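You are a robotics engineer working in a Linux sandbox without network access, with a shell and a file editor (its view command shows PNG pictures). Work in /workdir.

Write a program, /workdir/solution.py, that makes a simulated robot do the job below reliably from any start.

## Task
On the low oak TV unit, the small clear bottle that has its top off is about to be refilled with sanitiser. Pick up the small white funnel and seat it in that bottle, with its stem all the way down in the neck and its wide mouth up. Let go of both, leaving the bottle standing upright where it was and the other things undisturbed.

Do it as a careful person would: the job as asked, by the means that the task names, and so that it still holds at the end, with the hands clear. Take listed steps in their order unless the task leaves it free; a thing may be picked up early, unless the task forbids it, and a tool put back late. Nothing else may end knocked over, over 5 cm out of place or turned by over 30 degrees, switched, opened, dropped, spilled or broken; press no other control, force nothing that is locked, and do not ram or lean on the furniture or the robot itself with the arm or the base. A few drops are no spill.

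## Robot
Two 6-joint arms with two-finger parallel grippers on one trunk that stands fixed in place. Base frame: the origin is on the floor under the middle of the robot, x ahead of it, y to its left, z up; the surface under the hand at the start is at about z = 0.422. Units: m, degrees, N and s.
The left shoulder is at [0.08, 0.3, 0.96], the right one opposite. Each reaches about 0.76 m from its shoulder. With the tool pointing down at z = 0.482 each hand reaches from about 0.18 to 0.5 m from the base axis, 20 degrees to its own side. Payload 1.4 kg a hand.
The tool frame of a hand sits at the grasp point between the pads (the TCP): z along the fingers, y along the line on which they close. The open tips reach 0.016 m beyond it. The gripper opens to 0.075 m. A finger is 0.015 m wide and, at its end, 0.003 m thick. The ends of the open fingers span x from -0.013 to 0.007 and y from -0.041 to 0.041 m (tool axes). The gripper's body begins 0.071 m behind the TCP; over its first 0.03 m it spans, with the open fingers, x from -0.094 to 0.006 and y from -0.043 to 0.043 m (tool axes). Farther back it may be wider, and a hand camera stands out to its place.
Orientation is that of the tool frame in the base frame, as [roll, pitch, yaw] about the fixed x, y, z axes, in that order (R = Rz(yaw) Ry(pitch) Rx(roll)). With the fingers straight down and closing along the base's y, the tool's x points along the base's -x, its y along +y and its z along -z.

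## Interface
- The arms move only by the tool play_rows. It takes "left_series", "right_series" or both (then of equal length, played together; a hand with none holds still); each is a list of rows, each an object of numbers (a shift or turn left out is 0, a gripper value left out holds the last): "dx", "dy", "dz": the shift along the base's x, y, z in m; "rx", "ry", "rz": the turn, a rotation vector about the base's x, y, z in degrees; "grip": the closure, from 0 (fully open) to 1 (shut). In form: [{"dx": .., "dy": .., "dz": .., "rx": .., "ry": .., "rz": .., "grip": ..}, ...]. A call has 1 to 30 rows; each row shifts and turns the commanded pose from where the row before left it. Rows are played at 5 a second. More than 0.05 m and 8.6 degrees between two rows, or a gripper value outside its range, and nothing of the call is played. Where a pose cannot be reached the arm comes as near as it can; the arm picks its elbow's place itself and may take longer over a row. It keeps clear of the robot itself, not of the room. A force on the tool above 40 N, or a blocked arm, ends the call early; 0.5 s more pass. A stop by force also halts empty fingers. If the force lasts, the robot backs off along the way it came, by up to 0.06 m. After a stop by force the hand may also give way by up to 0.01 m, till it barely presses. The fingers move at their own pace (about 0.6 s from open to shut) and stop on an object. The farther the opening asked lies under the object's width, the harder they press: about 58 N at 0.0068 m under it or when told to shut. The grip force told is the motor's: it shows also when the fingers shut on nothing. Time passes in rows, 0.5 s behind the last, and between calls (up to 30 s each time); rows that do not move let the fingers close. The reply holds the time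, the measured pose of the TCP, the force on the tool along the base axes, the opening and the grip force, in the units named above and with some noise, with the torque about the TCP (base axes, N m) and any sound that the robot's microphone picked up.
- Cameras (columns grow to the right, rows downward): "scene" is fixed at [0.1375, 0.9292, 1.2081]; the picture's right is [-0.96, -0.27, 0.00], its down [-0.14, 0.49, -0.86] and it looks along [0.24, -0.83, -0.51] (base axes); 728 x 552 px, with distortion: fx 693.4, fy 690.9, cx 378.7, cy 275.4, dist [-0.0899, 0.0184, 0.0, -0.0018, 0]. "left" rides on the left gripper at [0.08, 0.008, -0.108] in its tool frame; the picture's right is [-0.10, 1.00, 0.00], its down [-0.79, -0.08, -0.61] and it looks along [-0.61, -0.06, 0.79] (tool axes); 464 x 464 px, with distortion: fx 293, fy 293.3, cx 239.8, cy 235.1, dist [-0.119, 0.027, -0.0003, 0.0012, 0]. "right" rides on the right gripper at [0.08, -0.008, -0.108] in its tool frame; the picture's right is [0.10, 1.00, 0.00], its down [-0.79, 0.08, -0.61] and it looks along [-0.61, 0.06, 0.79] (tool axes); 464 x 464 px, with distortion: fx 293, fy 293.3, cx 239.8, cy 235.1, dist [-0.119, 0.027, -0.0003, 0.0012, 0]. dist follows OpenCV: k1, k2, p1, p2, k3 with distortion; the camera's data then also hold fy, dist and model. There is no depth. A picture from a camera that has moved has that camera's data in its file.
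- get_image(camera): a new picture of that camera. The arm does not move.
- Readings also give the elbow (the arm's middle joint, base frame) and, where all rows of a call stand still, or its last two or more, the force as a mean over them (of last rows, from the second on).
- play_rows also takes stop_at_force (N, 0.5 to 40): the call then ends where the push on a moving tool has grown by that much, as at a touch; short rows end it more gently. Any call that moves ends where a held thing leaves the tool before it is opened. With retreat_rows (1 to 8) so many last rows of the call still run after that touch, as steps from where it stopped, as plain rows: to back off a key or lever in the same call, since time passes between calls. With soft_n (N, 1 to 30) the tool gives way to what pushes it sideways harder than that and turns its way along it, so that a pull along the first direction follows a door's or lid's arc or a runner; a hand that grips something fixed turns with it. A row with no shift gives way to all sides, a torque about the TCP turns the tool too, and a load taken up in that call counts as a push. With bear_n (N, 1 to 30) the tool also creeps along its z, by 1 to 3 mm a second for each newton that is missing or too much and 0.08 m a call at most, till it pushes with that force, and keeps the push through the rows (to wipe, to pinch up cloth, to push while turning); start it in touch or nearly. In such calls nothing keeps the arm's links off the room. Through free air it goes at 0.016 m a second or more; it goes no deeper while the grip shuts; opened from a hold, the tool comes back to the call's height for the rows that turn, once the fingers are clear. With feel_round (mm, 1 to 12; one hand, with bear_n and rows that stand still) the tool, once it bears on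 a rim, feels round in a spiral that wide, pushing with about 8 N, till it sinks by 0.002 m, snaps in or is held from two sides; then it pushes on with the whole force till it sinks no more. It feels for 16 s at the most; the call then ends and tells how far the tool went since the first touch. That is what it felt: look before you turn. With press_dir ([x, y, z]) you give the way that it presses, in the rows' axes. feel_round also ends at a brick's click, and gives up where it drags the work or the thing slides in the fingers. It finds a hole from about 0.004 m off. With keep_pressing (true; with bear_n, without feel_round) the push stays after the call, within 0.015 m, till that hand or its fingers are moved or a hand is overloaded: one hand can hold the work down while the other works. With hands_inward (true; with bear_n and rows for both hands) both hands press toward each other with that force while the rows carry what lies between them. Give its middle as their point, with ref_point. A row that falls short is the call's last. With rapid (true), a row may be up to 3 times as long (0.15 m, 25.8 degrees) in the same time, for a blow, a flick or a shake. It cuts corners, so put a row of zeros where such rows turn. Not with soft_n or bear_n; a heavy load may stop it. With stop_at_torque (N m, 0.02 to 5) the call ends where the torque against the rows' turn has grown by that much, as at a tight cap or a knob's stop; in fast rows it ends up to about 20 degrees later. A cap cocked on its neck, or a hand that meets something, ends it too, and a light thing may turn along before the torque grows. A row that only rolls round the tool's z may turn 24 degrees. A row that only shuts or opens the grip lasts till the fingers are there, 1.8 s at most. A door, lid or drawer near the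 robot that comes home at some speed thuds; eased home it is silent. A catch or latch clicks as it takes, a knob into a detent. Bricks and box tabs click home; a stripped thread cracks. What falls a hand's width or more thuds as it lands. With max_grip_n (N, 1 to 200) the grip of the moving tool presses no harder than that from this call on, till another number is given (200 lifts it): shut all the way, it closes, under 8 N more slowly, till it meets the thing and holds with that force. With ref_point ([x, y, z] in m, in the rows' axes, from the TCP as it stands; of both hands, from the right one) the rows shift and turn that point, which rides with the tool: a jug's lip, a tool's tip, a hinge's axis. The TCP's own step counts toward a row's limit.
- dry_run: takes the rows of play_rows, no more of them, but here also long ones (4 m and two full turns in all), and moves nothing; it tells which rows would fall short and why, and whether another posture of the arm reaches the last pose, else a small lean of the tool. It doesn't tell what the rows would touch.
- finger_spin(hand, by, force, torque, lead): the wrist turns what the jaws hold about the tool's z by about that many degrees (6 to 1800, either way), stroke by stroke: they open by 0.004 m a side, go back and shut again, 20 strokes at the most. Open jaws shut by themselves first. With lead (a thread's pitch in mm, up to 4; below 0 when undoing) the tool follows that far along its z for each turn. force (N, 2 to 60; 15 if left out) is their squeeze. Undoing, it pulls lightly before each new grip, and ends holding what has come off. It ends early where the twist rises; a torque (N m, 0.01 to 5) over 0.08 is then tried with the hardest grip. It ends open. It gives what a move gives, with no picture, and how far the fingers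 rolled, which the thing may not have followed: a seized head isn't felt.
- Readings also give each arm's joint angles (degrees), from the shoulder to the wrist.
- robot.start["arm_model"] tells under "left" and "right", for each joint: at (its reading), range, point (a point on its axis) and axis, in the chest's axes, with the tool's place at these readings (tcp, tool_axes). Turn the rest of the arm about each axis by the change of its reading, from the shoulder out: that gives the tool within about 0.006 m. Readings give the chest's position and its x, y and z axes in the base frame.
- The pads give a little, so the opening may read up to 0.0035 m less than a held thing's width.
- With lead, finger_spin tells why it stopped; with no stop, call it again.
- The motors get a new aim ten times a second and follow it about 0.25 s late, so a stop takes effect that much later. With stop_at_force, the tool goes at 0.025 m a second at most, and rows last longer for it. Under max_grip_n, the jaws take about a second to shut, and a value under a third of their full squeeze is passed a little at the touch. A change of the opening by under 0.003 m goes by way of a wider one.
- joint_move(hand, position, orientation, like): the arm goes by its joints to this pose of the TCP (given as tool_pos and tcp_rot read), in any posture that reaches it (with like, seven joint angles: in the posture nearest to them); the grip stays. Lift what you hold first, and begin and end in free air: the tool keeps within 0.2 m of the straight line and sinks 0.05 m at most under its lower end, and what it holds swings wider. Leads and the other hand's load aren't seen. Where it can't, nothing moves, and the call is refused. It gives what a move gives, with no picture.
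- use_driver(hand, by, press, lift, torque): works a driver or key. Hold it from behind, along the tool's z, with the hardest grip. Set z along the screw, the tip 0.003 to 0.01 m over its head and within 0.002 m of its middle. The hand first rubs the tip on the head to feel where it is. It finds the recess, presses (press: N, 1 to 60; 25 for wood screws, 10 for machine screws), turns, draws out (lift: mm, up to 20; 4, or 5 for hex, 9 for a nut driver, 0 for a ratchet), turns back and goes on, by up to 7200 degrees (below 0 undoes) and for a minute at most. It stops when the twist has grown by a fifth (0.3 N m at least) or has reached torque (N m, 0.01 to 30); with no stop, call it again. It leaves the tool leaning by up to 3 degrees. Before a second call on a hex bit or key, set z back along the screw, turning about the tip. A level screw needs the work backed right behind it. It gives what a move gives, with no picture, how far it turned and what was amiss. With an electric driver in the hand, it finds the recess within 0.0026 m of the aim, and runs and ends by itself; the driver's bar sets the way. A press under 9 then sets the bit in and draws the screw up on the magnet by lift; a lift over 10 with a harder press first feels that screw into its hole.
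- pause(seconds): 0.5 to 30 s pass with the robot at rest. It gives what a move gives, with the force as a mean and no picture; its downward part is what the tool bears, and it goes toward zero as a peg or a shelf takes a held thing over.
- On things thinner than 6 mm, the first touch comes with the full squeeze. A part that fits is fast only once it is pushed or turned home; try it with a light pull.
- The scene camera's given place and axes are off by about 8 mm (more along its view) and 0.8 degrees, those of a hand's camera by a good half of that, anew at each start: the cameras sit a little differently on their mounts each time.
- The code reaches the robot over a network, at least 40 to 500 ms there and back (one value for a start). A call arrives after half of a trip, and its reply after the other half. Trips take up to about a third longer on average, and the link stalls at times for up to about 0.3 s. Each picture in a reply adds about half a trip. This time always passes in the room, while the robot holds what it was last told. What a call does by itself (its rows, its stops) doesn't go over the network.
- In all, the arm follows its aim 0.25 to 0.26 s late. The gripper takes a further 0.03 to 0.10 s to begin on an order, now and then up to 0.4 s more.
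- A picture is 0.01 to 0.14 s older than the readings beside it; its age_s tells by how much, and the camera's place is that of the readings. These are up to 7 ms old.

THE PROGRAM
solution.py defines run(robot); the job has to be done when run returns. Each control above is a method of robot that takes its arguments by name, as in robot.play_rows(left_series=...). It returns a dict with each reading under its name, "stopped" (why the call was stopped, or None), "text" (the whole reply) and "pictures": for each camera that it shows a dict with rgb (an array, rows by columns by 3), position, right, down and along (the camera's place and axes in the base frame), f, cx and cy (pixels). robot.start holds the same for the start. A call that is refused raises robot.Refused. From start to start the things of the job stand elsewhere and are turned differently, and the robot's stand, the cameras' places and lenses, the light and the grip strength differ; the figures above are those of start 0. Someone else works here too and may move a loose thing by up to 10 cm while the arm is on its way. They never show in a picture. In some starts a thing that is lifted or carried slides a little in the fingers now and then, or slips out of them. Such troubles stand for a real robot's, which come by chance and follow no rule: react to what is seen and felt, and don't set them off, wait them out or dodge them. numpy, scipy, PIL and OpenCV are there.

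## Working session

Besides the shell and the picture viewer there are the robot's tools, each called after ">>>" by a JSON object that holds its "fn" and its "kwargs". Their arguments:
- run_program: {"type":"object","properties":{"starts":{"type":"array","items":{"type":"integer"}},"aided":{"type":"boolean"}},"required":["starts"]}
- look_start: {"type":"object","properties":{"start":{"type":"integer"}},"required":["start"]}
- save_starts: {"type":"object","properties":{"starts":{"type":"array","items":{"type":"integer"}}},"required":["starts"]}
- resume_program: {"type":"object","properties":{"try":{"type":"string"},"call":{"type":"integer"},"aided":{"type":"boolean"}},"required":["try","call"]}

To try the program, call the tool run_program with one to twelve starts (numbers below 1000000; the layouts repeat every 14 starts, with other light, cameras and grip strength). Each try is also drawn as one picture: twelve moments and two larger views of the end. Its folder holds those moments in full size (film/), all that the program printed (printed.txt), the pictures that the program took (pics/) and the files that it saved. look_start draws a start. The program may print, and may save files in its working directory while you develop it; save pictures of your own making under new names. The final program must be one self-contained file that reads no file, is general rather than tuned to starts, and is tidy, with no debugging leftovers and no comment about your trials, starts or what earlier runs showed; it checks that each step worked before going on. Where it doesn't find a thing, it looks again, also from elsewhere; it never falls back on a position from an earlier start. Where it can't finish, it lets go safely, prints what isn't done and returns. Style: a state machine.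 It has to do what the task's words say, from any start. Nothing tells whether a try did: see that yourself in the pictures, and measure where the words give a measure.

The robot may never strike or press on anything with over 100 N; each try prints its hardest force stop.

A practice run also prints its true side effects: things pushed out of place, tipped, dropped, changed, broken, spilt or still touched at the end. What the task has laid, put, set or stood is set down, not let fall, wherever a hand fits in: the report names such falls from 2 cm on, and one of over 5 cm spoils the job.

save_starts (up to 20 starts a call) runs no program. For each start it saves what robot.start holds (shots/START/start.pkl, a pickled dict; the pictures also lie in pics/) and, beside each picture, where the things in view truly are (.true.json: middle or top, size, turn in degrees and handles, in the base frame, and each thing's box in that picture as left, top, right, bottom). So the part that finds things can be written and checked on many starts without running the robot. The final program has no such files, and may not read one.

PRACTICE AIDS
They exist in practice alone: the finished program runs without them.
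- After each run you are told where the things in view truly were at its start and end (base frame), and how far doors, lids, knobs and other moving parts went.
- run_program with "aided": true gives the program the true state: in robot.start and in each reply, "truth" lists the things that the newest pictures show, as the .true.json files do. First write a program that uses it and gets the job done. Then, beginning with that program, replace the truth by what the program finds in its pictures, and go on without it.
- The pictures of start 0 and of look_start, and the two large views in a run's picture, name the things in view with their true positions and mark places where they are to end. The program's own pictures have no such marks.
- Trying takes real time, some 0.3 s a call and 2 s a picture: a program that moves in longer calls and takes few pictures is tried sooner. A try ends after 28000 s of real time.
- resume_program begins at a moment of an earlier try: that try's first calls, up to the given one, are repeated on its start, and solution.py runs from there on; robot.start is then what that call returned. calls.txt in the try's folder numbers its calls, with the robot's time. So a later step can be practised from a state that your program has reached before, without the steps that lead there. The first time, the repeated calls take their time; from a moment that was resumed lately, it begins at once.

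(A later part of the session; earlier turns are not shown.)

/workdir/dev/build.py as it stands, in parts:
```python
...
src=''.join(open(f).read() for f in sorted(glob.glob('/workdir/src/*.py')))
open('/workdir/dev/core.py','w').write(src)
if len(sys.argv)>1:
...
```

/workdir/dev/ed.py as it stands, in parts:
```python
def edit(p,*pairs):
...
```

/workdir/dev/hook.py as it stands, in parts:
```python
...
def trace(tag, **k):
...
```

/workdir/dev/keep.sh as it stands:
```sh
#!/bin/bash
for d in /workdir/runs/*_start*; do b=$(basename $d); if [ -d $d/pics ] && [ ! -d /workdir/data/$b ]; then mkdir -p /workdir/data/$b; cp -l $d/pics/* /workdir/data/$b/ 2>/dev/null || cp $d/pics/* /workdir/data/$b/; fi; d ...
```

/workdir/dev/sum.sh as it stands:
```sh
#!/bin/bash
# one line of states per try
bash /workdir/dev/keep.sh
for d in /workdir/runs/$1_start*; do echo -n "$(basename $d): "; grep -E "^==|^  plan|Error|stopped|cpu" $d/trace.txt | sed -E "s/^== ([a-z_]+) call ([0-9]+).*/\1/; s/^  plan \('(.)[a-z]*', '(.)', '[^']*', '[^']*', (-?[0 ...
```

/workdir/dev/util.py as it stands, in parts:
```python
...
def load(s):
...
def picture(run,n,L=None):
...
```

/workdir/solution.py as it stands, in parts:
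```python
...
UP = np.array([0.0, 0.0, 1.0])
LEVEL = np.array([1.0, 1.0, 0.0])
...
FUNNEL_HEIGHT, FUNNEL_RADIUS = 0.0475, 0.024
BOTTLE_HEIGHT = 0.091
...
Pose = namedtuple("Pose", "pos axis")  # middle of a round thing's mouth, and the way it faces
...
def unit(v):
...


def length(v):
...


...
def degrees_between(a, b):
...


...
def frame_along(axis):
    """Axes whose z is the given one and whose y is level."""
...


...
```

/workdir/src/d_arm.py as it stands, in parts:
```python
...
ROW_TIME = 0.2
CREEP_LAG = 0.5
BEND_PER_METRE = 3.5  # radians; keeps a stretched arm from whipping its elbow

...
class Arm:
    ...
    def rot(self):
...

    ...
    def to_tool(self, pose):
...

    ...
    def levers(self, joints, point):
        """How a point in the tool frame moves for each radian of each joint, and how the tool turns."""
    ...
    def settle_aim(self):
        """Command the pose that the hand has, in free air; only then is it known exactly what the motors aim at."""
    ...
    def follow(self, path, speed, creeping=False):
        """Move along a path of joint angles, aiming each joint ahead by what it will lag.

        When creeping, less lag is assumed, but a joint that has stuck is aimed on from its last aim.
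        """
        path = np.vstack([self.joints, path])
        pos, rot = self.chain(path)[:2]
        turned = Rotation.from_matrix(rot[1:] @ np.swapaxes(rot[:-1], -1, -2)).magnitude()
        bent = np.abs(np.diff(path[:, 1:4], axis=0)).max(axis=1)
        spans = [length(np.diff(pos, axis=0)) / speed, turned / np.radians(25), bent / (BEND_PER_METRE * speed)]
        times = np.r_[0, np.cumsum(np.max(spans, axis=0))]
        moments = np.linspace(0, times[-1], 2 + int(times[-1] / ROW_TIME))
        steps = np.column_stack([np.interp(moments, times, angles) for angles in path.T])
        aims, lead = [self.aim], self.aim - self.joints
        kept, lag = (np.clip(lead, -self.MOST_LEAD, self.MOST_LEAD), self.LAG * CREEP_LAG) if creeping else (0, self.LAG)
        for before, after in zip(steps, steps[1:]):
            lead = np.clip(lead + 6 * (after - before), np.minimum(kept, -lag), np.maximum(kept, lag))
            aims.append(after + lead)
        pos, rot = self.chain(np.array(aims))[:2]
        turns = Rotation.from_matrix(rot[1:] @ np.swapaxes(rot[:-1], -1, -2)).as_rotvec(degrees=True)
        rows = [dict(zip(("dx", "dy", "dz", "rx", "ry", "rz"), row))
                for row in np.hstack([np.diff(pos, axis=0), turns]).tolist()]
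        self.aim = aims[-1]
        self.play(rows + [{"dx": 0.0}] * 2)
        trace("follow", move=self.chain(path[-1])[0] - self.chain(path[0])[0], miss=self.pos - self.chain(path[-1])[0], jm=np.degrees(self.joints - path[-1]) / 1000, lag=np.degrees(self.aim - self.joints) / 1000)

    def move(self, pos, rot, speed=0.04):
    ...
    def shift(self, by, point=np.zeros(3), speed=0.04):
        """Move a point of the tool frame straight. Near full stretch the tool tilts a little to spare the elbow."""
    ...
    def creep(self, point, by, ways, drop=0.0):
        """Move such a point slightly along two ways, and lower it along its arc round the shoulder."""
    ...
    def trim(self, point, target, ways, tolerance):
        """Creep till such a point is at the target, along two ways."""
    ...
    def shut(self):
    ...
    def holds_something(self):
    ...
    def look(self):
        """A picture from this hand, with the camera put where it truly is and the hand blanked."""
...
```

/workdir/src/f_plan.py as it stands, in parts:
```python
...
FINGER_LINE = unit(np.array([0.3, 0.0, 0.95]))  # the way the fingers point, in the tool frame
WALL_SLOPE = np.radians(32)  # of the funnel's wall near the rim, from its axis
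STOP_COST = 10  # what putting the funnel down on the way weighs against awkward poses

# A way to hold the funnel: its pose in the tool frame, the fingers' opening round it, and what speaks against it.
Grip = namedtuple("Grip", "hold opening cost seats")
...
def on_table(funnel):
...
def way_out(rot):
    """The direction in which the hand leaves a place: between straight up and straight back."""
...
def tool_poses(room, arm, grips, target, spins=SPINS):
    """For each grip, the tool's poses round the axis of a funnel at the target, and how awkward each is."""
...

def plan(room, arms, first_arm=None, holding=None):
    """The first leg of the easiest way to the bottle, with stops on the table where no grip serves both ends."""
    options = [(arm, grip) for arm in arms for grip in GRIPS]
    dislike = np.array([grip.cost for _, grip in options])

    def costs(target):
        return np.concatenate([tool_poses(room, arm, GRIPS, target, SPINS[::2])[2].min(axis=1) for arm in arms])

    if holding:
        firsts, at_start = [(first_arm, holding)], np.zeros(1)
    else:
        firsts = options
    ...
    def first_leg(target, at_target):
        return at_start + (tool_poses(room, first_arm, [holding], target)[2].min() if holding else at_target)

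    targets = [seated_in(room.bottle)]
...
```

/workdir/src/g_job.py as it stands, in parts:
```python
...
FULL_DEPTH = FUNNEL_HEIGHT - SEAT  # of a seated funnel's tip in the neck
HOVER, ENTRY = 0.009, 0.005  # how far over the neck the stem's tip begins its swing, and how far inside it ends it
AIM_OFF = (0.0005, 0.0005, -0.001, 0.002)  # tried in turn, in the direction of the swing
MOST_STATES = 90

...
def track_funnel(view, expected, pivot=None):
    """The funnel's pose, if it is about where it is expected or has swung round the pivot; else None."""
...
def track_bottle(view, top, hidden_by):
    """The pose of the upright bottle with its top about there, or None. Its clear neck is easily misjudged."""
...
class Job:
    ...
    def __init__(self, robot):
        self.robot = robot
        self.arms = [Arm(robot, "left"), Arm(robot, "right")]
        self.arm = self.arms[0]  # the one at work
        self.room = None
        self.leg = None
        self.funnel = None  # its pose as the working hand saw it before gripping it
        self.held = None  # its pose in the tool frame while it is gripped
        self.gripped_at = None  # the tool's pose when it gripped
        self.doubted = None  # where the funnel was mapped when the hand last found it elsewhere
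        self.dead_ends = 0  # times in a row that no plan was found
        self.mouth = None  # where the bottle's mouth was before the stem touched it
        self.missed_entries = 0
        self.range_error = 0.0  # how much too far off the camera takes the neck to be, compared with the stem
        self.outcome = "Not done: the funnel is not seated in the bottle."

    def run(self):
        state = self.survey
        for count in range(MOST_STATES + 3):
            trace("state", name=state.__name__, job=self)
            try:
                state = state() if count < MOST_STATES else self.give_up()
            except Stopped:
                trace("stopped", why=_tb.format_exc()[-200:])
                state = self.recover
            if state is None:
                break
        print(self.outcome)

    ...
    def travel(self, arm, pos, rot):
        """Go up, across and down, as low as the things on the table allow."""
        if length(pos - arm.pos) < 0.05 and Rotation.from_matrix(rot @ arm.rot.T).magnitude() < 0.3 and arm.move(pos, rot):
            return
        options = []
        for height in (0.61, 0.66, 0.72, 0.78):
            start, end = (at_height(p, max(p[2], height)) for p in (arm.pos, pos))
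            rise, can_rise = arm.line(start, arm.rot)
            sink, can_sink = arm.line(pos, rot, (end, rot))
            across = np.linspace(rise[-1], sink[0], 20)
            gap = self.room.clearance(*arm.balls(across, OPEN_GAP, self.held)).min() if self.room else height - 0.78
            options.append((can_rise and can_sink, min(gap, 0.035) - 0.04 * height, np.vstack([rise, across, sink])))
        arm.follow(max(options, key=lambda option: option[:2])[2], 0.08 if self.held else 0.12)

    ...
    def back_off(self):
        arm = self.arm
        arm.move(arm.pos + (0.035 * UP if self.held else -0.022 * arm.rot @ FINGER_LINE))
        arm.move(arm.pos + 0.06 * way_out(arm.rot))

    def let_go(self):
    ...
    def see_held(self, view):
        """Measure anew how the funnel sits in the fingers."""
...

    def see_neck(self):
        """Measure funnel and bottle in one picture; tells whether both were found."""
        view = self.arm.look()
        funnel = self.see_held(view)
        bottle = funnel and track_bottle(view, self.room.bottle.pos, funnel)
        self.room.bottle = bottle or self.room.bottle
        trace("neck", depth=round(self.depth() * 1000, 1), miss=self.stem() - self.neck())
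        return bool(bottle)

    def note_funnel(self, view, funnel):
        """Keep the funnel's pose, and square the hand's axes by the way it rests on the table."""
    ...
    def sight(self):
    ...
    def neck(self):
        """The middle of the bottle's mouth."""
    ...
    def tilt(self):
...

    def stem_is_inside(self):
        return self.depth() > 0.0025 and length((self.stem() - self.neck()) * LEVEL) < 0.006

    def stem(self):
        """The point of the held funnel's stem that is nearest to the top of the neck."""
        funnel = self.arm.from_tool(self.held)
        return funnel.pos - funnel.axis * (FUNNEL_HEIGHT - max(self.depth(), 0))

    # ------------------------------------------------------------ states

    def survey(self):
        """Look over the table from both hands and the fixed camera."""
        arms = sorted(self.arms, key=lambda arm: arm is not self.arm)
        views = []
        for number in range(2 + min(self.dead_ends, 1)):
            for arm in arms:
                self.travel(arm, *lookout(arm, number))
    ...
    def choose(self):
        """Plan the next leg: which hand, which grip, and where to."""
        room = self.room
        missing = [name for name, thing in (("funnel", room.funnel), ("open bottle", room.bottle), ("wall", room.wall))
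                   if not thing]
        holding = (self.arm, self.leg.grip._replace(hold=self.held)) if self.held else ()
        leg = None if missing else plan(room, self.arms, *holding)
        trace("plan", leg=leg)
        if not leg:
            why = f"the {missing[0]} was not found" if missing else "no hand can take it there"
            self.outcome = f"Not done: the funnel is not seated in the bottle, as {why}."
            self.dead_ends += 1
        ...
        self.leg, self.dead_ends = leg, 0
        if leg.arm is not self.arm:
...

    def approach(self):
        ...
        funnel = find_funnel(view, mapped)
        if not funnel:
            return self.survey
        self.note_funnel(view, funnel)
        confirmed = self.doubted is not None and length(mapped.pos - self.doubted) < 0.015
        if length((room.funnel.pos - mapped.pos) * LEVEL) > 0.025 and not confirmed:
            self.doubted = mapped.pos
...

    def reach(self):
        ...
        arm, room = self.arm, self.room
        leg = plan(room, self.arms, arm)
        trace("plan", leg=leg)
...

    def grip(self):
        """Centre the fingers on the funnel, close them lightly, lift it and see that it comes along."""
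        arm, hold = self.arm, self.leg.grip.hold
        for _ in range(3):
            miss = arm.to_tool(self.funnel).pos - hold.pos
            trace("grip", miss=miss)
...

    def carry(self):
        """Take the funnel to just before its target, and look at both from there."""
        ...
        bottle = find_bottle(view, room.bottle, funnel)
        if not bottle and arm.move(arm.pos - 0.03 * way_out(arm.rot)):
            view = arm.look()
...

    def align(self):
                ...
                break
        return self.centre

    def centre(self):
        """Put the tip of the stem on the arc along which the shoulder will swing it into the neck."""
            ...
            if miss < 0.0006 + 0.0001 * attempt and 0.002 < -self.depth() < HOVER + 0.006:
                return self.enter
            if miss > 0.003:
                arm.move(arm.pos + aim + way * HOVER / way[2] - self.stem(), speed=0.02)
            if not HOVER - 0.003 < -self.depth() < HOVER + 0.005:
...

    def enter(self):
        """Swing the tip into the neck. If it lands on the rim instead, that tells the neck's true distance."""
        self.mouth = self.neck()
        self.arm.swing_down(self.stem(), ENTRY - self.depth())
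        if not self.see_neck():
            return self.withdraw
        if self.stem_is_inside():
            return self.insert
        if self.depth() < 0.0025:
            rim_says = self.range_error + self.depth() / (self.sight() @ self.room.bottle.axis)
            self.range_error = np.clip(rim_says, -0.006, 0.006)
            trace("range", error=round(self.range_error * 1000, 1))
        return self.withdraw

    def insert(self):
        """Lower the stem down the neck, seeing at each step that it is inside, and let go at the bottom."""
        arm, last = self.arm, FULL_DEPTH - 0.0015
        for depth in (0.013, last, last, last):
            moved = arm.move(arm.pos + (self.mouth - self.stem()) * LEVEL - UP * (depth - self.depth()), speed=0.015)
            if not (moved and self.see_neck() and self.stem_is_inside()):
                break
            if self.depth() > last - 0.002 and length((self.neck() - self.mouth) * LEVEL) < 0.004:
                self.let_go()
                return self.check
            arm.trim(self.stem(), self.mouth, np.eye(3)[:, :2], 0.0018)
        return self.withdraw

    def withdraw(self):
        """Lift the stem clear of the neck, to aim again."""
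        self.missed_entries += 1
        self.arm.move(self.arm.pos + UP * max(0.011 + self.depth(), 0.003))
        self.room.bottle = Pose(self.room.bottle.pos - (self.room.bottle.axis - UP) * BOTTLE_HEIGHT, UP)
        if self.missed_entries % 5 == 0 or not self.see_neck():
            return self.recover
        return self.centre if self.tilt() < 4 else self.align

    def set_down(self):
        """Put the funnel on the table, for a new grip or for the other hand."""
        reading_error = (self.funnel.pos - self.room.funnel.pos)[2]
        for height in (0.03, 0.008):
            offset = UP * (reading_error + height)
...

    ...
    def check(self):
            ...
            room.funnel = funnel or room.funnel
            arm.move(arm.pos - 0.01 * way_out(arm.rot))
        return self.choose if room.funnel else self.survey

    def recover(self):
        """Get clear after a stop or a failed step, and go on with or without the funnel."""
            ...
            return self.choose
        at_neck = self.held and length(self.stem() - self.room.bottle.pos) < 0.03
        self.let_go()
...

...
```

```bash
cd /workdir; ls runs | tail -5; python3 - <<'E'
import pickle,glob,numpy as np
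for f in sorted(glob.glob('/workdir/runs/019*/exp.pkl')):
    for q,mode,t in pickle.load(open(f,'rb')):
        if mode=='side0': print(q, np.round(t[:,2],1).tolist(), np.round(t[-1,:2],1))
E
cat dev/hook.py | tail -22
```

```text
015_start6
016_start27
017_start39
018_start27
019_start27
27 [19.4, 8.8, 9.1, 3.0, 2.7, 0.1, -2.7, -2.7, -9.4] [1.2 0.1]
27 [18.6, 7.8, 2.9, -1.9, -5.1] [ 1.7 -0.4]
27 [15.7, 8.6, 9.0, 4.2, 0.3, -1.8, -5.6] [-0.6 -0. ]
27 [16.3, 9.1, 2.5, 4.6, 4.8, 0.4, 0.2, 1.7, 0.4, -4.0] [-0.7  0. ]
27 [18.7, 11.3, -0.0, -5.2] [1.5 0.1]
27 [9.6, 8.8, 6.8, 6.0, 3.0, -6.1] [0.8 0.1]
50 [17.7, 10.0, 6.5, 1.2, -2.5, -6.0] [0.3 0.7]
50 [18.1, 8.8, 9.5, 10.9, 9.6, 8.7, 0.9, 0.1, -4.3] [0.6 0.3]
50 [15.0, 8.0, 7.8, 7.1, 4.9, -1.2, -3.2] [ 0.2 -0.4]
50 [15.6, 9.0, 8.7, 4.5, 1.3, 0.3, -4.5] [-0.5 -0.3]
50 [18.1, 7.6, 5.6, 5.3, 1.8, -3.2] [0.4 0.5]
50 [17.5, 10.2, 8.5, 7.3, 6.2, 1.5, -2.7, -8.1] [-0.2 -0.1]
100 [10.9, 5.9, 7.2, 7.1, 5.9, 2.9, -1.2, -5.5] [0.7 0.7]
100 [11.9, 7.0, 3.4, -0.8, -3.7] [-1.1 -0.1]
100 [11.6, 4.8, 8.1, 6.3, 4.7, 4.6, 1.0, -2.6, -5.4] [0.7 1.1]
100 [10.0, 5.1, 6.8, 2.0, 2.4, 1.2, 0.4, -3.1] [0.9 0.2]
100 [9.8, 4.4, 5.2, 5.5, 6.1, 5.3, 5.5, 3.1, -2.5, -6.0] [0.1 0.2]
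100 [10.3, 4.3, 7.0, 6.5, 5.6, 2.9, -1.5, -4.1] [-0.4 -0.2]
    def __init__(self, robot): self._r = robot; self.start = robot.start; self.Refused = robot.Refused
    def __getattr__(self, name):
        def call(**k):
            r = getattr(self._r, name)(**k)
            _LAST.update({a: r[a] for a in ("truth", "clock") if a in r})
            _LOG.append((name, k, _slim(r)))
            return r
        return call
def _slim(r):
    r = dict(r)
    r["pictures"] = {c: {a: b for a, b in p.items() if a != "rgb"} for c, p in (r.get("pictures") or {}).items()}
    return r
_run = run
def run(robot):
    t0 = _tm.process_time()
    try:
        _run(_Spy(robot))
    except Exception:
        _say(_tb.format_exc()); print(_tb.format_exc()[-60:])
    finally:
        _say("cpu %.0f" % (_tm.process_time() - t0))
        _pk.dump(dict(start=_slim(robot.start), log=_LOG, fits=_FITS), open("log.pkl", "wb"))
```

```bash
cd /workdir; cp -r src dev/old/src_ctx7a; cat > /tmp/e1.py <<'E'
import sys; sys.path.insert(0,'/workdir/dev')
from ed import edit
edit('d_arm.py',
 ("CREEP_LAG = 0.5\n",""),
 ("When creeping, less lag is assumed, but a joint that has stuck is aimed on from its last aim.",
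  "When creeping, each joint is instead aimed on from its last aim, so that one that has stuck comes loose."),
 ("""        kept, lag = (np.clip(lead, -self.MOST_LEAD, self.MOST_LEAD), self.LAG * CREEP_LAG) if creeping else (0, self.LAG)
        for before, after in zip(steps, steps[1:]):
            lead = np.clip(lead + 6 * (after - before), np.minimum(kept, -lag), np.maximum(kept, lag))
""","""        kept = np.clip(lead, -self.MOST_LEAD, self.MOST_LEAD)
        least, most = (np.minimum(kept, 0), np.maximum(kept, 0)) if creeping else (-self.LAG, self.LAG)
        for before, after in zip(steps, steps[1:]):
            lead = np.clip(lead + 6 * (after - before), least, most)
"""))
edit('f_plan.py',
 ("np.radians(32)","np.radians(27)"),
 ("STOP_COST = 10  # what putting the funnel down on the way weighs against awkward poses\n",
  "STOP_COST = 10  # what putting the funnel down on the way weighs against awkward poses\nFAILURE_COST = 6  # and what a grip weighs that has just failed\n"),
 ("def plan(room, arms, first_arm=None, holding=None):", '''def distrust(arm, grip, failures):
    """What the legs that have failed say against a grip."""
    return sum(FAILURE_COST * np.exp(-(degrees_between(grip.hold.axis, leg.grip.hold.axis) / 15) ** 2)
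               for leg in failures if leg.arm is arm and leg.grip.opening == grip.opening)


def plan(room, arms, failures, first_arm=None, holding=None):'''),
 ("np.array([grip.cost for _, grip in options])","np.array([grip.cost + distrust(arm, grip, failures) for arm, grip in options])"),
 ("""        return at_start + (tool_poses(room, first_arm, [holding], target)[2].min() if holding else at_target)
""","""        if not holding:
            return at_start + at_target
        doubt = 0 if on_table(target) else distrust(first_arm, holding, failures)
        return at_start + doubt + tool_poses(room, first_arm, [holding], target)[2].min()
"""))
edit('g_job.py',
 (("HOVER, ENTRY =","MOST_STATES ="),
'''HOVER = 0.008  # how far over the neck the stem's tip is centred
AIM_OFF = (0.0, 0.0, 0.0015, -0.0015, 0.0)  # tried in turn, away from the camera, whose distances are least sure
'''),
 ("        self.dead_ends = 0  # times in a row that no plan was found\n",
  "        self.dead_ends = 0  # times in a row that no plan was found\n        self.failures = []  # legs that went wrong\n"),
 ("""                trace("stopped", why=_tb.format_exc()[-200:])
                state = self.recover""","""                trace("stopped", why=_tb.format_exc()[-200:])
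                state = self.rethink"""),
 ('''        if length(pos - arm.pos) < 0.05 and Rotation.from_matrix(rot @ arm.rot.T).magnitude() < 0.3 and arm.move(pos, rot):
            return
''','''        if not arm.aim_known:
            arm.settle_aim()
        near = length(pos - arm.pos) < 0.05 and Rotation.from_matrix(rot @ arm.rot.T).magnitude() < 0.3
        if near and arm.move(pos, rot):
            return
'''),
 ('''        arm.move(arm.pos + (0.035 * UP if self.held else -0.022 * arm.rot @ FINGER_LINE))
        arm.move(arm.pos + 0.06 * way_out(arm.rot))
''','''        arm.shift(0.035 * UP if self.held else -0.022 * arm.rot @ FINGER_LINE)
        arm.shift(0.06 * way_out(arm.rot))
'''),
 (("    def see_neck(self):","        trace(\"neck\""),
'''    def see_neck(self, memory=0.0):
        """Measure funnel and bottle in one picture, keeping a share of the bottle's last distance.

        Tells whether both were found.
        """
        view, before = self.arm.look(), self.room.bottle
        funnel = self.see_held(view)
        bottle = funnel and track_bottle(view, before.pos, funnel)
        if bottle:
            change = self.sight() * ((bottle.pos - before.pos) @ self.sight())
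            self.room.bottle = Pose(bottle.pos - memory * change, bottle.axis)
'''),
 (("    def stem_is_inside(self):","    # ------------------------------------------------------------ states"),
'''    def stem(self, rise=None):
        """A point on the held funnel's stem in the tool frame: so far over its tip, else the nearest to the neck."""
        return self.held.pos - self.held.axis * (FUNNEL_HEIGHT - (max(self.depth(), 0) if rise is None else rise))

    def from_stem(self, point, rise=None):
        """The way from that point of the stem to another."""
        return point - self.arm.pos - self.arm.rot @ self.stem(rise)

    def stem_is_inside(self):
        return self.depth() > 0.003 and length(self.from_stem(self.neck()) * LEVEL) < 0.006

'''),
 ('trace("neck", depth=round(self.depth() * 1000, 1), miss=self.stem() - self.neck())','trace("neck", depth=round(self.depth() * 1000, 1), miss=-self.from_stem(self.neck()), tilt=round(self.tilt(), 1))'),
 ("plan(room, self.arms, *holding)","plan(room, self.arms, self.failures, *holding)"),
 ("plan(room, self.arms, arm)","plan(room, self.arms, self.failures, arm)"),
 ('''            if not funnel:
                self.let_go()
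                return self.survey
            self.note_funnel(view, funnel)
        return self.grip''','''            if not funnel:
                return self.recover if moved else self.rethink
            self.note_funnel(view, funnel)
        return self.grip'''),
 (("        for _ in range(3):\n            miss = arm.to_tool(self.funnel)","    def carry(self):"),
'''        for _ in range(4):
            miss = arm.to_tool(self.funnel).pos - hold.pos
            trace("grip", miss=miss)
            if np.all(np.abs(miss) < [0.0025, 0.0012, 0.003]):
                break
            if abs(miss[2]) > 0.003:
                arm.shift(arm.rot @ miss, hold.pos, 0.02)
            arm.trim(hold.pos, self.funnel.pos, arm.rot[:, :2], 0.0008)
            self.funnel = track_funnel(arm.look(), self.funnel) or self.funnel
        if length(arm.to_tool(self.funnel).pos - hold.pos) > 0.008:
            return self.rethink
        self.held, self.gripped_at = arm.to_tool(self.funnel), (arm.pos, arm.rot)
        arm.shut()
        trace("shut", gap=arm.gap)
        if not arm.holds_something():
            return self.rethink
        arm.shift(UP * 0.02)
        if not self.see_held(arm.look()) or length(self.held.pos - hold.pos) > 0.014:
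            arm.move(*self.gripped_at)
            self.held = None
            return self.rethink
        return self.carry

'''),
 ("arm.move(arm.pos - 0.03 * way_out(arm.rot))","arm.shift(-0.03 * way_out(arm.rot))"),
 ("                break\n        return self.centre\n","                break\n        return self.enter\n"),
 (("    def centre(self):","    def set_down(self):"),
'''    def enter(self):
        """Steer the stem's tip into the neck, a few millimetres for each picture.

        The shoulder sticks the most, so the tip is first put on the arc along which the shoulder lowers it.
        """
        arm, pushes = self.arm, 0
        self.mouth = self.neck()
        for step in range(25):
            tip, height = self.stem(0), -self.depth()
            way = unit(arm.levers(arm.joints, tip)[0][1])
            across = frame_along(way)[:, :2]
            aside = unit(self.sight() * LEVEL) * AIM_OFF[self.missed_entries % len(AIM_OFF)]
            miss = self.from_stem(self.neck() + aside - 0.0006 * unit(way * LEVEL), 0)
            off = length(miss @ across)
            trace("enter", miss=miss @ across, height=round(height * 1000, 1))
            if height > 0.0015:
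                self.mouth = self.neck()
                if off > 0.0035:
                    arm.shift(miss + way * HOVER / way[2], tip, 0.02)
                elif off > 0.0008 + 0.00003 * step:
                    arm.creep(tip, 0.7 * miss, across, height - np.clip(height, HOVER - 0.003, HOVER + 0.001))
                else:
                    arm.creep(tip, 0.7 * miss, across, 0.004)
            elif off < 0.003 and pushes < 4:
                arm.creep(tip, 0 * UP, across, 0.003)
                pushes += 1
            else:
                break
            if not self.see_neck(memory=0.5) or self.tilt() > 7:
                break
            if self.stem_is_inside():
                return self.insert
        if pushes > 2 and abs(self.depth()) < 0.003:
            # The tip stands on the rim, which tells the neck's true distance.
            steepness = self.sight() @ self.room.bottle.axis
            self.range_error += self.depth() * steepness / (steepness ** 2 + 0.1)
            self.range_error = np.clip(self.range_error, -0.0035, 0.0035)
            trace("range", error=round(self.range_error * 1000, 1))
        return self.withdraw

    def insert(self):
        """Lower the stem down the neck, seeing at each step that it is inside, and let go at the bottom."""
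        arm, last = self.arm, FULL_DEPTH - 0.0015
        for depth in (0.013, last, last, last):
            by = self.from_stem(self.mouth) * LEVEL - UP * (depth - self.depth())
            if not (arm.shift(by, self.stem(), 0.015) and self.see_neck(memory=0.5) and self.stem_is_inside()):
                break
            if self.depth() > last - 0.002 and length((self.neck() - self.mouth) * LEVEL) < 0.004:
                self.let_go()
                return self.check
            arm.trim(self.stem(), self.mouth, np.eye(3)[:, :2], 0.0018)
        return self.withdraw

    def withdraw(self):
        """Lift the stem clear of the neck, to aim again."""
        self.missed_entries += 1
        self.arm.shift(UP * max(0.011 + self.depth(), 0.003), self.stem())
        self.room.bottle = Pose(self.room.bottle.pos - (self.room.bottle.axis - UP) * BOTTLE_HEIGHT, UP)
        if self.missed_entries % len(AIM_OFF) == 0:
            return self.rethink
        if not self.see_neck():
            return self.recover
        return self.enter if self.tilt() < 4 else self.align

'''),
 ("arm.move(arm.pos - 0.01 * way_out(arm.rot))","arm.shift(-0.01 * way_out(arm.rot))"),
 ('''    def recover(self):''','''    def rethink(self):
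        """Count a failure against this hand and grip, so that the next plan prefers others."""
        self.failures += [self.leg] if self.leg else []
        return self.recover

    def recover(self):'''),
 ("length(self.stem() - self.room.bottle.pos) < 0.03","length(self.from_stem(self.neck())) < 0.03"),
)
E
python3 /tmp/e1.py && python3 dev/build.py dev/hook.py && python3 -m pyflakes solution.py 2>&1 | head; grep -n "\.move(\|self.stem()" src/g_job.py
```

```text
python3.13: No module named pyflakes
143:        if near and arm.move(pos, rot):
166:        return length(fix) < np.radians(12) and arm.move(target.pos + offset - rot @ hold.pos, rot)
329:            arm.move(*self.gripped_at)
414:            if not (arm.shift(by, self.stem(), 0.015) and self.see_neck(memory=0.5) and self.stem_is_inside()):
419:            arm.trim(self.stem(), self.mouth, np.eye(3)[:, :2], 0.0018)
425:        self.arm.shift(UP * max(0.011 + self.depth(), 0.003), self.stem())
449:            self.arm.move(pos + offset, rot)
```

>>> {"fn": "run_program", "kwargs": {"starts": [39,27,16,22], "aided": true}}

```text
start 39: the program ran to its end; ended at 157 s after 64 calls; force stops 0; side effects: none; picture: runs/020_start39/film.png
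truly, at the start (base frame, m): small funnel middle [0.426, 0.028, 0.445], turned -70.0 degrees; small white-topped spray bottle middle [0.626, -0.129, 0.467], turned -176.0 degrees; large black pump head middle [0.409, -0.158, 0.654], slid to -0.0 (shut 0.0, open 0.014); large black pump top middle [0.405, -0.163, 0.531], turned 165.0 degrees; small pink pump middle [0.565, -0.005, 0.533], slid to -0.0 (shut 0.0, open 0.006); pink spray button middle [0.623, 0.057, 0.533], slid to -0.0 (shut 0.0, open 0.005); clear spray cover middle [0.623, 0.057, 0.529], turned -35.0 degrees; pink pump top middle [0.561, -0.001, 0.474], turned -41.0 degrees; pink spray top middle [0.623, 0.057, 0.475], turned -35.0 degrees; small pink-topped lotion bottle middle [0.561, -0.001, 0.467], turned -41.0 degrees; small pink-topped spray bottle middle [0.623, 0.057, 0.467], turned -35.0 degrees; large black-topped pump bottle middle [0.405, -0.163, 0.52], turned 165.0 degrees; white spray button middle [0.725, 0.092, 0.432], slid to -0.0 (shut 0.0, open 0.005); clear spray cover middle [0.728, 0.089, 0.432], turned -135.0 degrees; white spray top middle [0.766, 0.05, 0.436], turned -135.0 degrees
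truly, at the end (base frame, m): small funnel middle [0.626, -0.129, 0.515], turned -127.0 degrees; small white-topped spray bottle middle [0.626, -0.129, 0.467], turned -176.0 degrees; large black pump head middle [0.409, -0.158, 0.654], slid to -0.0 (shut 0.0, open 0.014); large black pump top middle [0.405, -0.163, 0.531], turned 165.0 degrees; large black-topped pump bottle middle [0.405, -0.163, 0.52], turned 165.0 degrees
truly, parts that move: large black pump head slides from 0 (shut) to 14 (open) mm: -0 at the start, -0 to -0 on the way, -0 at the end; small pink pump slides from 0 (shut) to 6 (open) mm: -0 at the start, -0 to -0 on the way, -0 at the end; pink spray button slides from 0 (shut) to 5 (open) mm: -0 at the start, -0 to -0 on the way, -0 at the end; white spray button slides from 0 (shut) to 5 (open) mm: -0 at the start, -0 to -0 on the way, -0 at the end
Done: the funnel is seated in the bottle.

start 27: the program ran to its end; ended at 127 s after 65 calls; force stops 0; side effects: none; picture: runs/020_start27/film.png
truly, at the start (base frame, m): small funnel middle [0.504, 0.022, 0.445], turned 142.0 degrees; small white-topped spray bottle middle [0.639, -0.097, 0.467], turned -24.0 degrees; large black pump head middle [0.444, -0.193, 0.654], slid to -0.0 (shut 0.0, open 0.014); large black pump top middle [0.441, -0.199, 0.531], turned 165.0 degrees; large black-topped pump bottle middle [0.441, -0.199, 0.52], turned 165.0 degrees; small pink pump middle [0.6, -0.04, 0.533], slid to -0.0 (shut 0.0, open 0.006); pink pump top middle [0.596, -0.037, 0.474], turned -41.0 degrees; small pink-topped lotion bottle middle [0.596, -0.037, 0.467], turned -41.0 degrees; pink spray button middle [0.658, 0.022, 0.533], slid to -0.0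 (shut 0.0, open 0.005); clear spray cover middle [0.658, 0.022, 0.529], turned -35.0 degrees; pink spray top middle [0.658, 0.022, 0.475], turned -35.0 degrees
truly, at the end (base frame, m): small funnel middle [0.639, -0.097, 0.515], turned 111.0 degrees; small white-topped spray bottle middle [0.639, -0.097, 0.467], turned -25.0 degrees; large black pump head middle [0.444, -0.193, 0.654], slid to -0.0 (shut 0.0, open 0.014); large black pump top middle [0.441, -0.199, 0.531], turned 165.0 degrees; large black-topped pump bottle middle [0.441, -0.199, 0.52], turned 165.0 degrees
truly, parts that move: large black pump head slides from 0 (shut) to 14 (open) mm: -0 at the start, -0 to -0 on the way, -0 at the end; small pink pump slides from 0 (shut) to 6 (open) mm: -0 at the start, -0 to -0 on the way, -0 at the end; pink spray button slides from 0 (shut) to 5 (open) mm: -0 at the start, -0 to -0 on the way, -0 at the end; white spray button slides from 0 (shut) to 5 (open) mm: -0 at the start, -0 to -0 on the way, -0 at the end
Done: the funnel is seated in the bottle.

start 16: the program ran to its end; ended at 508 s after 215 calls; force stops 0; side effects: none; picture: runs/020_start16/film.png
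truly, at the start (base frame, m): small funnel middle [0.53, 0.112, 0.445], turned 147.0 degrees; small white-topped spray bottle middle [0.621, -0.085, 0.467], turned 98.0 degrees; large black pump head middle [0.409, -0.158, 0.654], slid to -0.0 (shut 0.0, open 0.014); large black pump top middle [0.405, -0.163, 0.531], turned 165.0 degrees; large black-topped pump bottle middle [0.405, -0.163, 0.52], turned 165.0 degrees; small pink pump middle [0.565, -0.005, 0.533], slid to -0.0 (shut 0.0, open 0.006); pink pump top middle [0.561, -0.001, 0.474], turned -41.0 degrees; small pink-topped lotion bottle middle [0.561, -0.001, 0.467], turned -41.0 degrees; pink spray button middle [0.623, 0.057, 0.533], slid to -0.0 (shut 0.0, open 0.005); clear spray cover middle [0.623, 0.057, 0.529], turned -35.0 degrees; pink spray top middle [0.623, 0.057, 0.475], turned -35.0 degrees; small pink-topped spray bottle middle [0.623, 0.057, 0.467], turned -35.0 degrees
truly, at the end (base frame, m): small funnel middle [0.622, -0.085, 0.515], turned 25.0 degrees; small white-topped spray bottle middle [0.622, -0.085, 0.467], turned 99.0 degrees; large black pump head middle [0.409, -0.158, 0.654], slid to -0.0 (shut 0.0, open 0.014); large black pump top middle [0.405, -0.163, 0.531], turned 165.0 degrees; large black-topped pump bottle middle [0.405, -0.163, 0.52], turned 165.0 degrees
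truly, parts that move: large black pump head slides from 0 (shut) to 14 (open) mm: -0 at the start, -0 to -0 on the way, -0 at the end; small pink pump slides from 0 (shut) to 6 (open) mm: -0 at the start, -0 to -0 on the way, -0 at the end; pink spray button slides from 0 (shut) to 5 (open) mm: -0 at the start, -0 to -0 on the way, -0 at the end; white spray button slides from 0 (shut) to 5 (open) mm: -0 at the start, -0 to -0 on the way, -0 at the end
Done: the funnel is seated in the bottle.

start 22: the program ran to its end; ended at 387 s after 136 calls; force stops 0; side effects: none; picture: runs/020_start22/film.png
truly, at the start (base frame, m): small funnel middle [0.423, -0.023, 0.445], turned -144.0 degrees; small white-topped spray bottle middle [0.556, -0.091, 0.467], turned -59.0 degrees; large black pump head middle [0.373, -0.193, 0.654], slid to -0.0 (shut 0.0, open 0.014); large black pump top middle [0.37, -0.199, 0.531], turned 165.0 degrees; large black-topped pump bottle middle [0.37, -0.199, 0.52], turned 165.0 degrees; small pink pump middle [0.529, -0.04, 0.533], slid to -0.0 (shut 0.0, open 0.006); pink spray button middle [0.587, 0.022, 0.533], slid to -0.0 (shut 0.0, open 0.005); clear spray cover middle [0.587, 0.022, 0.529], turned -35.0 degrees; pink pump top middle [0.525, -0.037, 0.474], turned -41.0 degrees; pink spray top middle [0.587, 0.022, 0.475], turned -35.0 degrees; small pink-topped lotion bottle middle [0.525, -0.037, 0.467], turned -41.0 degrees; small pink-topped spray bottle middle [0.587, 0.022, 0.467], turned -35.0 degrees
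truly, at the end (base frame, m): small funnel middle [0.556, -0.091, 0.515], turned -30.0 degrees; small white-topped spray bottle middle [0.556, -0.091, 0.467], turned -59.0 degrees; large black pump head middle [0.373, -0.193, 0.654], slid to -0.0 (shut 0.0, open 0.014); large black pump top middle [0.37, -0.199, 0.531], turned 165.0 degrees; large black-topped pump bottle middle [0.37, -0.199, 0.52], turned 165.0 degrees; small pink pump middle [0.529, -0.04, 0.533], slid to -0.0 (shut 0.0, open 0.006)
truly, parts that move: large black pump head slides from 0 (shut) to 14 (open) mm: -0 at the start, -0 to -0 on the way, -0 at the end; small pink pump slides from 0 (shut) to 6 (open) mm: -0 at the start, -0 to -0 on the way, -0 at the end; pink spray button slides from 0 (shut) to 5 (open) mm: -0 at the start, -0 to -0 on the way, -0 at the end; white spray button slides from 0 (shut) to 5 (open) mm: -0 at the start, -0 to -0 on the way, -0 at the end
Done: the funnel is seated in the bottle.
```

```bash
cd /workdir; bash dev/sum.sh 020; for s in 39 27 16 22; do echo "--- $s"; grep -E "^== (enter|insert|withdraw|check|align)|  neck|  enter|  range|shut|stopped" runs/020_start$s/trace.txt | cut -c1-110; done
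```

```text
020_start16: survey choose (lA38>469) approach reach (lA38>469) recover survey choose (lB28>469) approach reach (lB18>469) grip carry   stopped why py", line 564, in play     raise Stopped(reply["stopped"] or "out of reach") <run_path>.Stopped: stopped in row 6 (left hand): the held thing left the tool; the commanded pose is now the measured one rethink recover survey choose (lC-128>444) approach reach (lC-128>444) grip carry set_down survey choose (rB28>538) approach reach (rB28>538) grip carry align enter withdraw enter withdraw enter insert check finish cpu 206 t=502
020_start22: survey choose (rA38>538) approach reach (rA38>538) recover survey choose (lB38>538) approach reach (lB28>538) grip carry choose (lB27>469) carry set_down survey choose (rA38>538) approach reach (rA38>538) grip carry align enter insert check finish cpu 126 t=380
020_start27: survey choose (rA48>538) approach reach (rA42>538) grip carry align enter insert check finish cpu 45 t=122
020_start39: survey choose (rA46>538) approach reach (rA46>538) grip carry align enter insert check finish cpu 49 t=147
--- 39
  shut gap 0.046
== align call 35 t=104 right [584.0 -112.3 611.9] gap 44.6 held [-6.0 -0.1 2.5]<yaw 178 tilt 138>
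  neck depth -30.0 miss [-1.2 -1.7 30.0] tilt 1.4
  neck depth -12.2 miss [-1.2 -4.0 12.2] tilt 0.6
== enter call 39 t=113 right [621.9 -124.3 563.7] gap 44.6 held [-6.1 0.1 2.7]<yaw 178 tilt 138>
  enter miss [10.0 -3.2] height 12.2
  neck depth -8.1 miss [6.8 2.3 8.2] tilt 1.5
  enter miss [-0.2 -0.5] height 8.1
  neck depth -3.5 miss [2.5 2.0 3.5] tilt 1.0
  enter miss [0.2 0.9] height 3.5
  neck depth -2.9 miss [2.9 2.2 2.9] tilt 1.3
  enter miss [-0.5 0.9] height 2.9
  neck depth -2.8 miss [2.7 1.7 2.9] tilt 1.2
  enter miss [-0.2 0.6] height 2.8
  neck depth -1.6 miss [1.4 1.5 1.7] tilt 1.1
  enter miss [0.1 0.8] height 1.6
  neck depth -1.0 miss [1.0 1.5 1.0] tilt 1.2
  enter miss [-0.1 1.0] height 1.0
  neck depth 4.3 miss [-1.7 -0.3 -0.1] tilt 1.6
== insert call 53 t=130 right [619.3 -121.4 546.6] gap 44.6 held [-5.9 -0.0 2.4]<yaw 178 tilt 137>
  neck depth 14.7 miss [-1.3 0.0 -0.0] tilt 1.5
  neck depth 20.3 miss [0.9 0.7 -0.0] tilt 2.7
== check call 62 t=147 right [584.4 -118.5 596.6] gap 74.8 held None
--- 27
  shut gap 0.0448
== align call 37 t=91 right [589.8 -88.2 620.8] gap 44.8 held [-4.6 0.3 11.1]<yaw 180 tilt 138>
  neck depth -30.1 miss [-4.0 -2.2 30.1] tilt 0.2
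  neck depth -14.9 miss [-1.4 -1.6 14.9] tilt 0.4
== enter call 41 t=97 right [626.8 -91.3 584.8] gap 44.8 held [-4.7 0.2 11.2]<yaw 180 tilt 138>
  enter miss [10.7 -0.9] height 14.9
  neck depth -7.8 miss [4.4 2.1 7.7] tilt 0.8
  enter miss [1.0 0.2] height 7.8
  neck depth -8.6 miss [5.5 2.6 8.6] tilt 0.9
  enter miss [0.6 0.2] height 8.6
  neck depth -5.2 miss [4.2 2.0 5.1] tilt 0.8
  enter miss [-0.2 0.2] height 5.2
  neck depth -1.4 miss [1.7 1.3 1.4] tilt 0.5
  enter miss [-0.4 0.5] height 1.4
  neck depth 2.6 miss [-0.2 0.4 0.0] tilt 0.4
  enter miss [-1.0 0.4] height -2.6
  neck depth 2.5 miss [0.2 0.5 -0.0] tilt 0.5
  enter miss [-1.3 0.4] height -2.5
  neck depth 6.1 miss [-1.2 0.0 -0.0] tilt 1.7
== insert call 55 t=109 right [625.1 -90.1 563.7] gap 44.8 held [-4.9 0.2 11.6]<yaw -180 tilt 138>
  neck depth 13.6 miss [-0.4 0.9 -0.0] tilt 0.9
  neck depth 20.4 miss [-0.7 0.7 -0.0] tilt 1.0
== check call 63 t=122 right [590.8 -92.2 619.9] gap 74.9 held None
--- 16
  shut gap 0.0044
  stopped why py", line 564, in play
    raise Stopped(reply["stopped"] or "out of reach")
<run_path>.Stopped: stopped in row 6 (left hand): the held thing left the tool; the commanded pose is now the 
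  shut gap 0.0081
  shut gap 0.0034
== align call 139 t=420 right [568.9 -87.0 623.3] gap 3.4 held [4.6 -20.2 12.7]<yaw -140 tilt 144>
  neck depth -27.8 miss [-3.2 -0.0 27.8] tilt 0.9
  neck depth -11.2 miss [-4.3 -0.4 11.2] tilt 0.6
== enter call 143 t=426 right [597.6 -79.1 569.6] gap 3.4 held [4.5 -20.3 12.8]<yaw -140 tilt 144>
  enter miss [10.5 1.4] height 11.2
  neck depth -5.7 miss [2.2 2.9 5.8] tilt 0.7
  enter miss [1.4 1.8] height 5.7
  neck depth -7.3 miss [5.9 3.8 7.3] tilt 0.8
  enter miss [-0.6 1.1] height 7.3
  neck depth -6.4 miss [4.3 2.7 6.4] tilt 0.6
  enter miss [0.4 0.8] height 6.4
  neck depth -5.9 miss [4.3 1.8 5.9] tilt 0.6
  enter miss [0.3 -0.1] height 5.9
  neck depth -2.3 miss [2.5 1.1 2.3] tilt 0.7
  enter miss [-0.2 -0.0] height 2.3
  neck depth -1.0 miss [1.6 0.5 1.0] tilt 0.8
  enter miss [-0.3 -0.1] height 1.0
  neck depth -0.9 miss [1.6 0.5 0.9] tilt 1.4
  enter miss [-0.3 -0.2] height 0.9
  neck depth -1.0 miss [1.5 0.4 1.0] tilt 2.2
  enter miss [-0.1 -0.2] height 1.0
  neck depth -0.8 miss [1.6 0.5 0.7] tilt 3.5
  enter miss [-0.4 -0.2] height 0.8
  neck depth -0.3 miss [2.0 0.8 0.2] tilt 5.5
  enter miss [-1.1 -0.0] height 0.3
  range error 0.4
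== withdraw call 163 t=446 right [606.0 -78.0 557.9] gap 3.4 held [3.9 -20.3 12.2]<yaw -143 tilt 145>
  neck depth -3.0 miss [-1.0 -1.7 3.0] tilt 0.7
== enter call 165 t=448 right [600.4 -78.7 562.7] gap 3.4 held [3.9 -20.3 12.9]<yaw -142 tilt 144>
  enter miss [3.6 -1.2] height 3.0
  neck depth -7.9 miss [4.8 3.0 7.9] tilt 0.3
  enter miss [0.8 0.8] height 7.9
  neck depth -7.4 miss [4.5 3.1 7.4] tilt 0.3
  enter miss [0.7 1.0] height 7.4
  neck depth -8.0 miss [5.7 3.3 8.0] tilt 0.2
  enter miss [0.1 0.7] height 8.0
  neck depth -7.7 miss [5.6 3.3 7.7] tilt 0.2
  enter miss [-0.0 0.8] height 7.7
  neck depth -4.1 miss [3.5 2.4 4.1] tilt 0.2
  enter miss [-0.4 0.8] height 4.1
  neck depth -0.9 miss [1.7 1.2 0.9] tilt 0.6
  enter miss [-0.5 0.4] height 0.9
  neck depth -0.6 miss [1.9 1.4 0.6] tilt 0.4
  enter miss [-1.0 0.5] height 0.6
  neck depth -0.5 miss [2.0 1.5 0.4] tilt 1.1
  enter miss [-1.2 0.5] height 0.5
  neck depth -0.5 miss [2.0 1.5 0.4] tilt 1.5
  enter miss [-1.1 0.5] height 0.5
  neck depth -0.6 miss [1.8 1.3 0.5] tilt 2.7
  enter miss [-0.9 0.4] height 0.6
  range error 1.1
== withdraw call 185 t=468 right [603.6 -76.4 558.5] gap 3.4 held [3.7 -20.3 12.5]<yaw -143 tilt 145>
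  neck depth -2.5 miss [-2.7 0.0 2.5] tilt 1.7
== enter call 187 t=470 right [598.9 -77.5 563.6] gap 3.4 held [3.7 -20.3 13.5]<yaw -141 tilt 144>
  enter miss [5.1 0.6] height 2.5
  neck depth -7.3 miss [3.5 4.9 7.3] tilt 1.2
  enter miss [1.9 2.6] height 7.3
  neck depth -8.4 miss [6.7 4.4 8.4] tilt 0.5
  enter miss [0.4 0.9] height 8.4
  neck depth -9.4 miss [8.3 5.2 9.4] tilt 0.2
  enter miss [-0.5 0.9] height 9.4
  neck depth -6.5 miss [5.4 3.8 6.5] tilt 0.5
  enter miss [0.4 0.8] height 6.5
  neck depth -6.4 miss [5.5 3.9 6.4] tilt 0.5
  enter miss [0.2 0.8] height 6.4
  neck depth -6.1 miss [5.6 2.6 6.2] tilt 0.6
  enter miss [0.4 -0.4] height 6.1
  neck depth -3.1 miss [4.7 2.2 3.1] tilt 0.9
  enter miss [-0.6 -0.4] height 3.1
  neck depth 0.1 miss [1.1 1.1 0.0] tilt 1.6
  enter miss [0.4 0.0] height -0.1
  neck depth 3.6 miss [-1.3 1.3 -0.0] tilt 2.1
== insert call 205 t=488 right [600.7 -78.7 556.8] gap 3.4 held [3.8 -20.3 13.4]<yaw -141 tilt 144>
  neck depth 13.7 miss [-0.3 1.7 -0.0] tilt 2.5
  neck depth 21.6 miss [-0.1 0.2 -0.0] tilt 3.2
== check call 213 t=502 right [569.5 -91.5 610.1] gap 74.4 held None
--- 22
  shut gap 0.004
  shut gap 0.0451
== align call 109 t=336 right [542.1 -109.2 616.0] gap 45.1 held [-5.1 0.4 2.5]<yaw -179 tilt 142>
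  neck depth -28.8 miss [-0.5 -3.8 28.8] tilt 0.4
  neck depth -13.1 miss [-0.5 -0.9 13.1] tilt 0.2
== enter call 113 t=342 right [552.2 -91.1 573.8] gap 45.1 held [-5.2 0.5 2.7]<yaw -180 tilt 142>
  enter miss [9.4 -0.7] height 13.1
  neck depth -6.8 miss [4.6 1.4 6.8] tilt 0.9
  enter miss [1.2 -0.1] height 6.8
  neck depth -7.5 miss [7.2 2.3 7.6] tilt 1.4
  enter miss [-0.5 0.1] height 7.5
  neck depth -5.1 miss [4.5 1.8 5.1] tilt 1.0
  enter miss [0.1 0.3] height 5.1
  neck depth -0.3 miss [0.5 0.4 0.3] tilt 0.6
  enter miss [0.2 0.2] height 0.3
  neck depth 1.2 miss [-0.5 0.6 0.0] tilt 0.6
  enter miss [-0.1 0.7] height -1.2
  neck depth 4.3 miss [-1.7 -0.2 -0.0] tilt 1.7
== insert call 125 t=357 right [549.8 -90.2 556.4] gap 45.1 held [-5.1 0.6 2.7]<yaw -180 tilt 142>
  neck depth 13.4 miss [1.0 0.0 0.0] tilt 1.0
  neck depth 21.5 miss [1.5 1.5 0.0] tilt 1.3
== check call 134 t=380 right [540.2 -116.4 613.1] gap 74.8 held None
```

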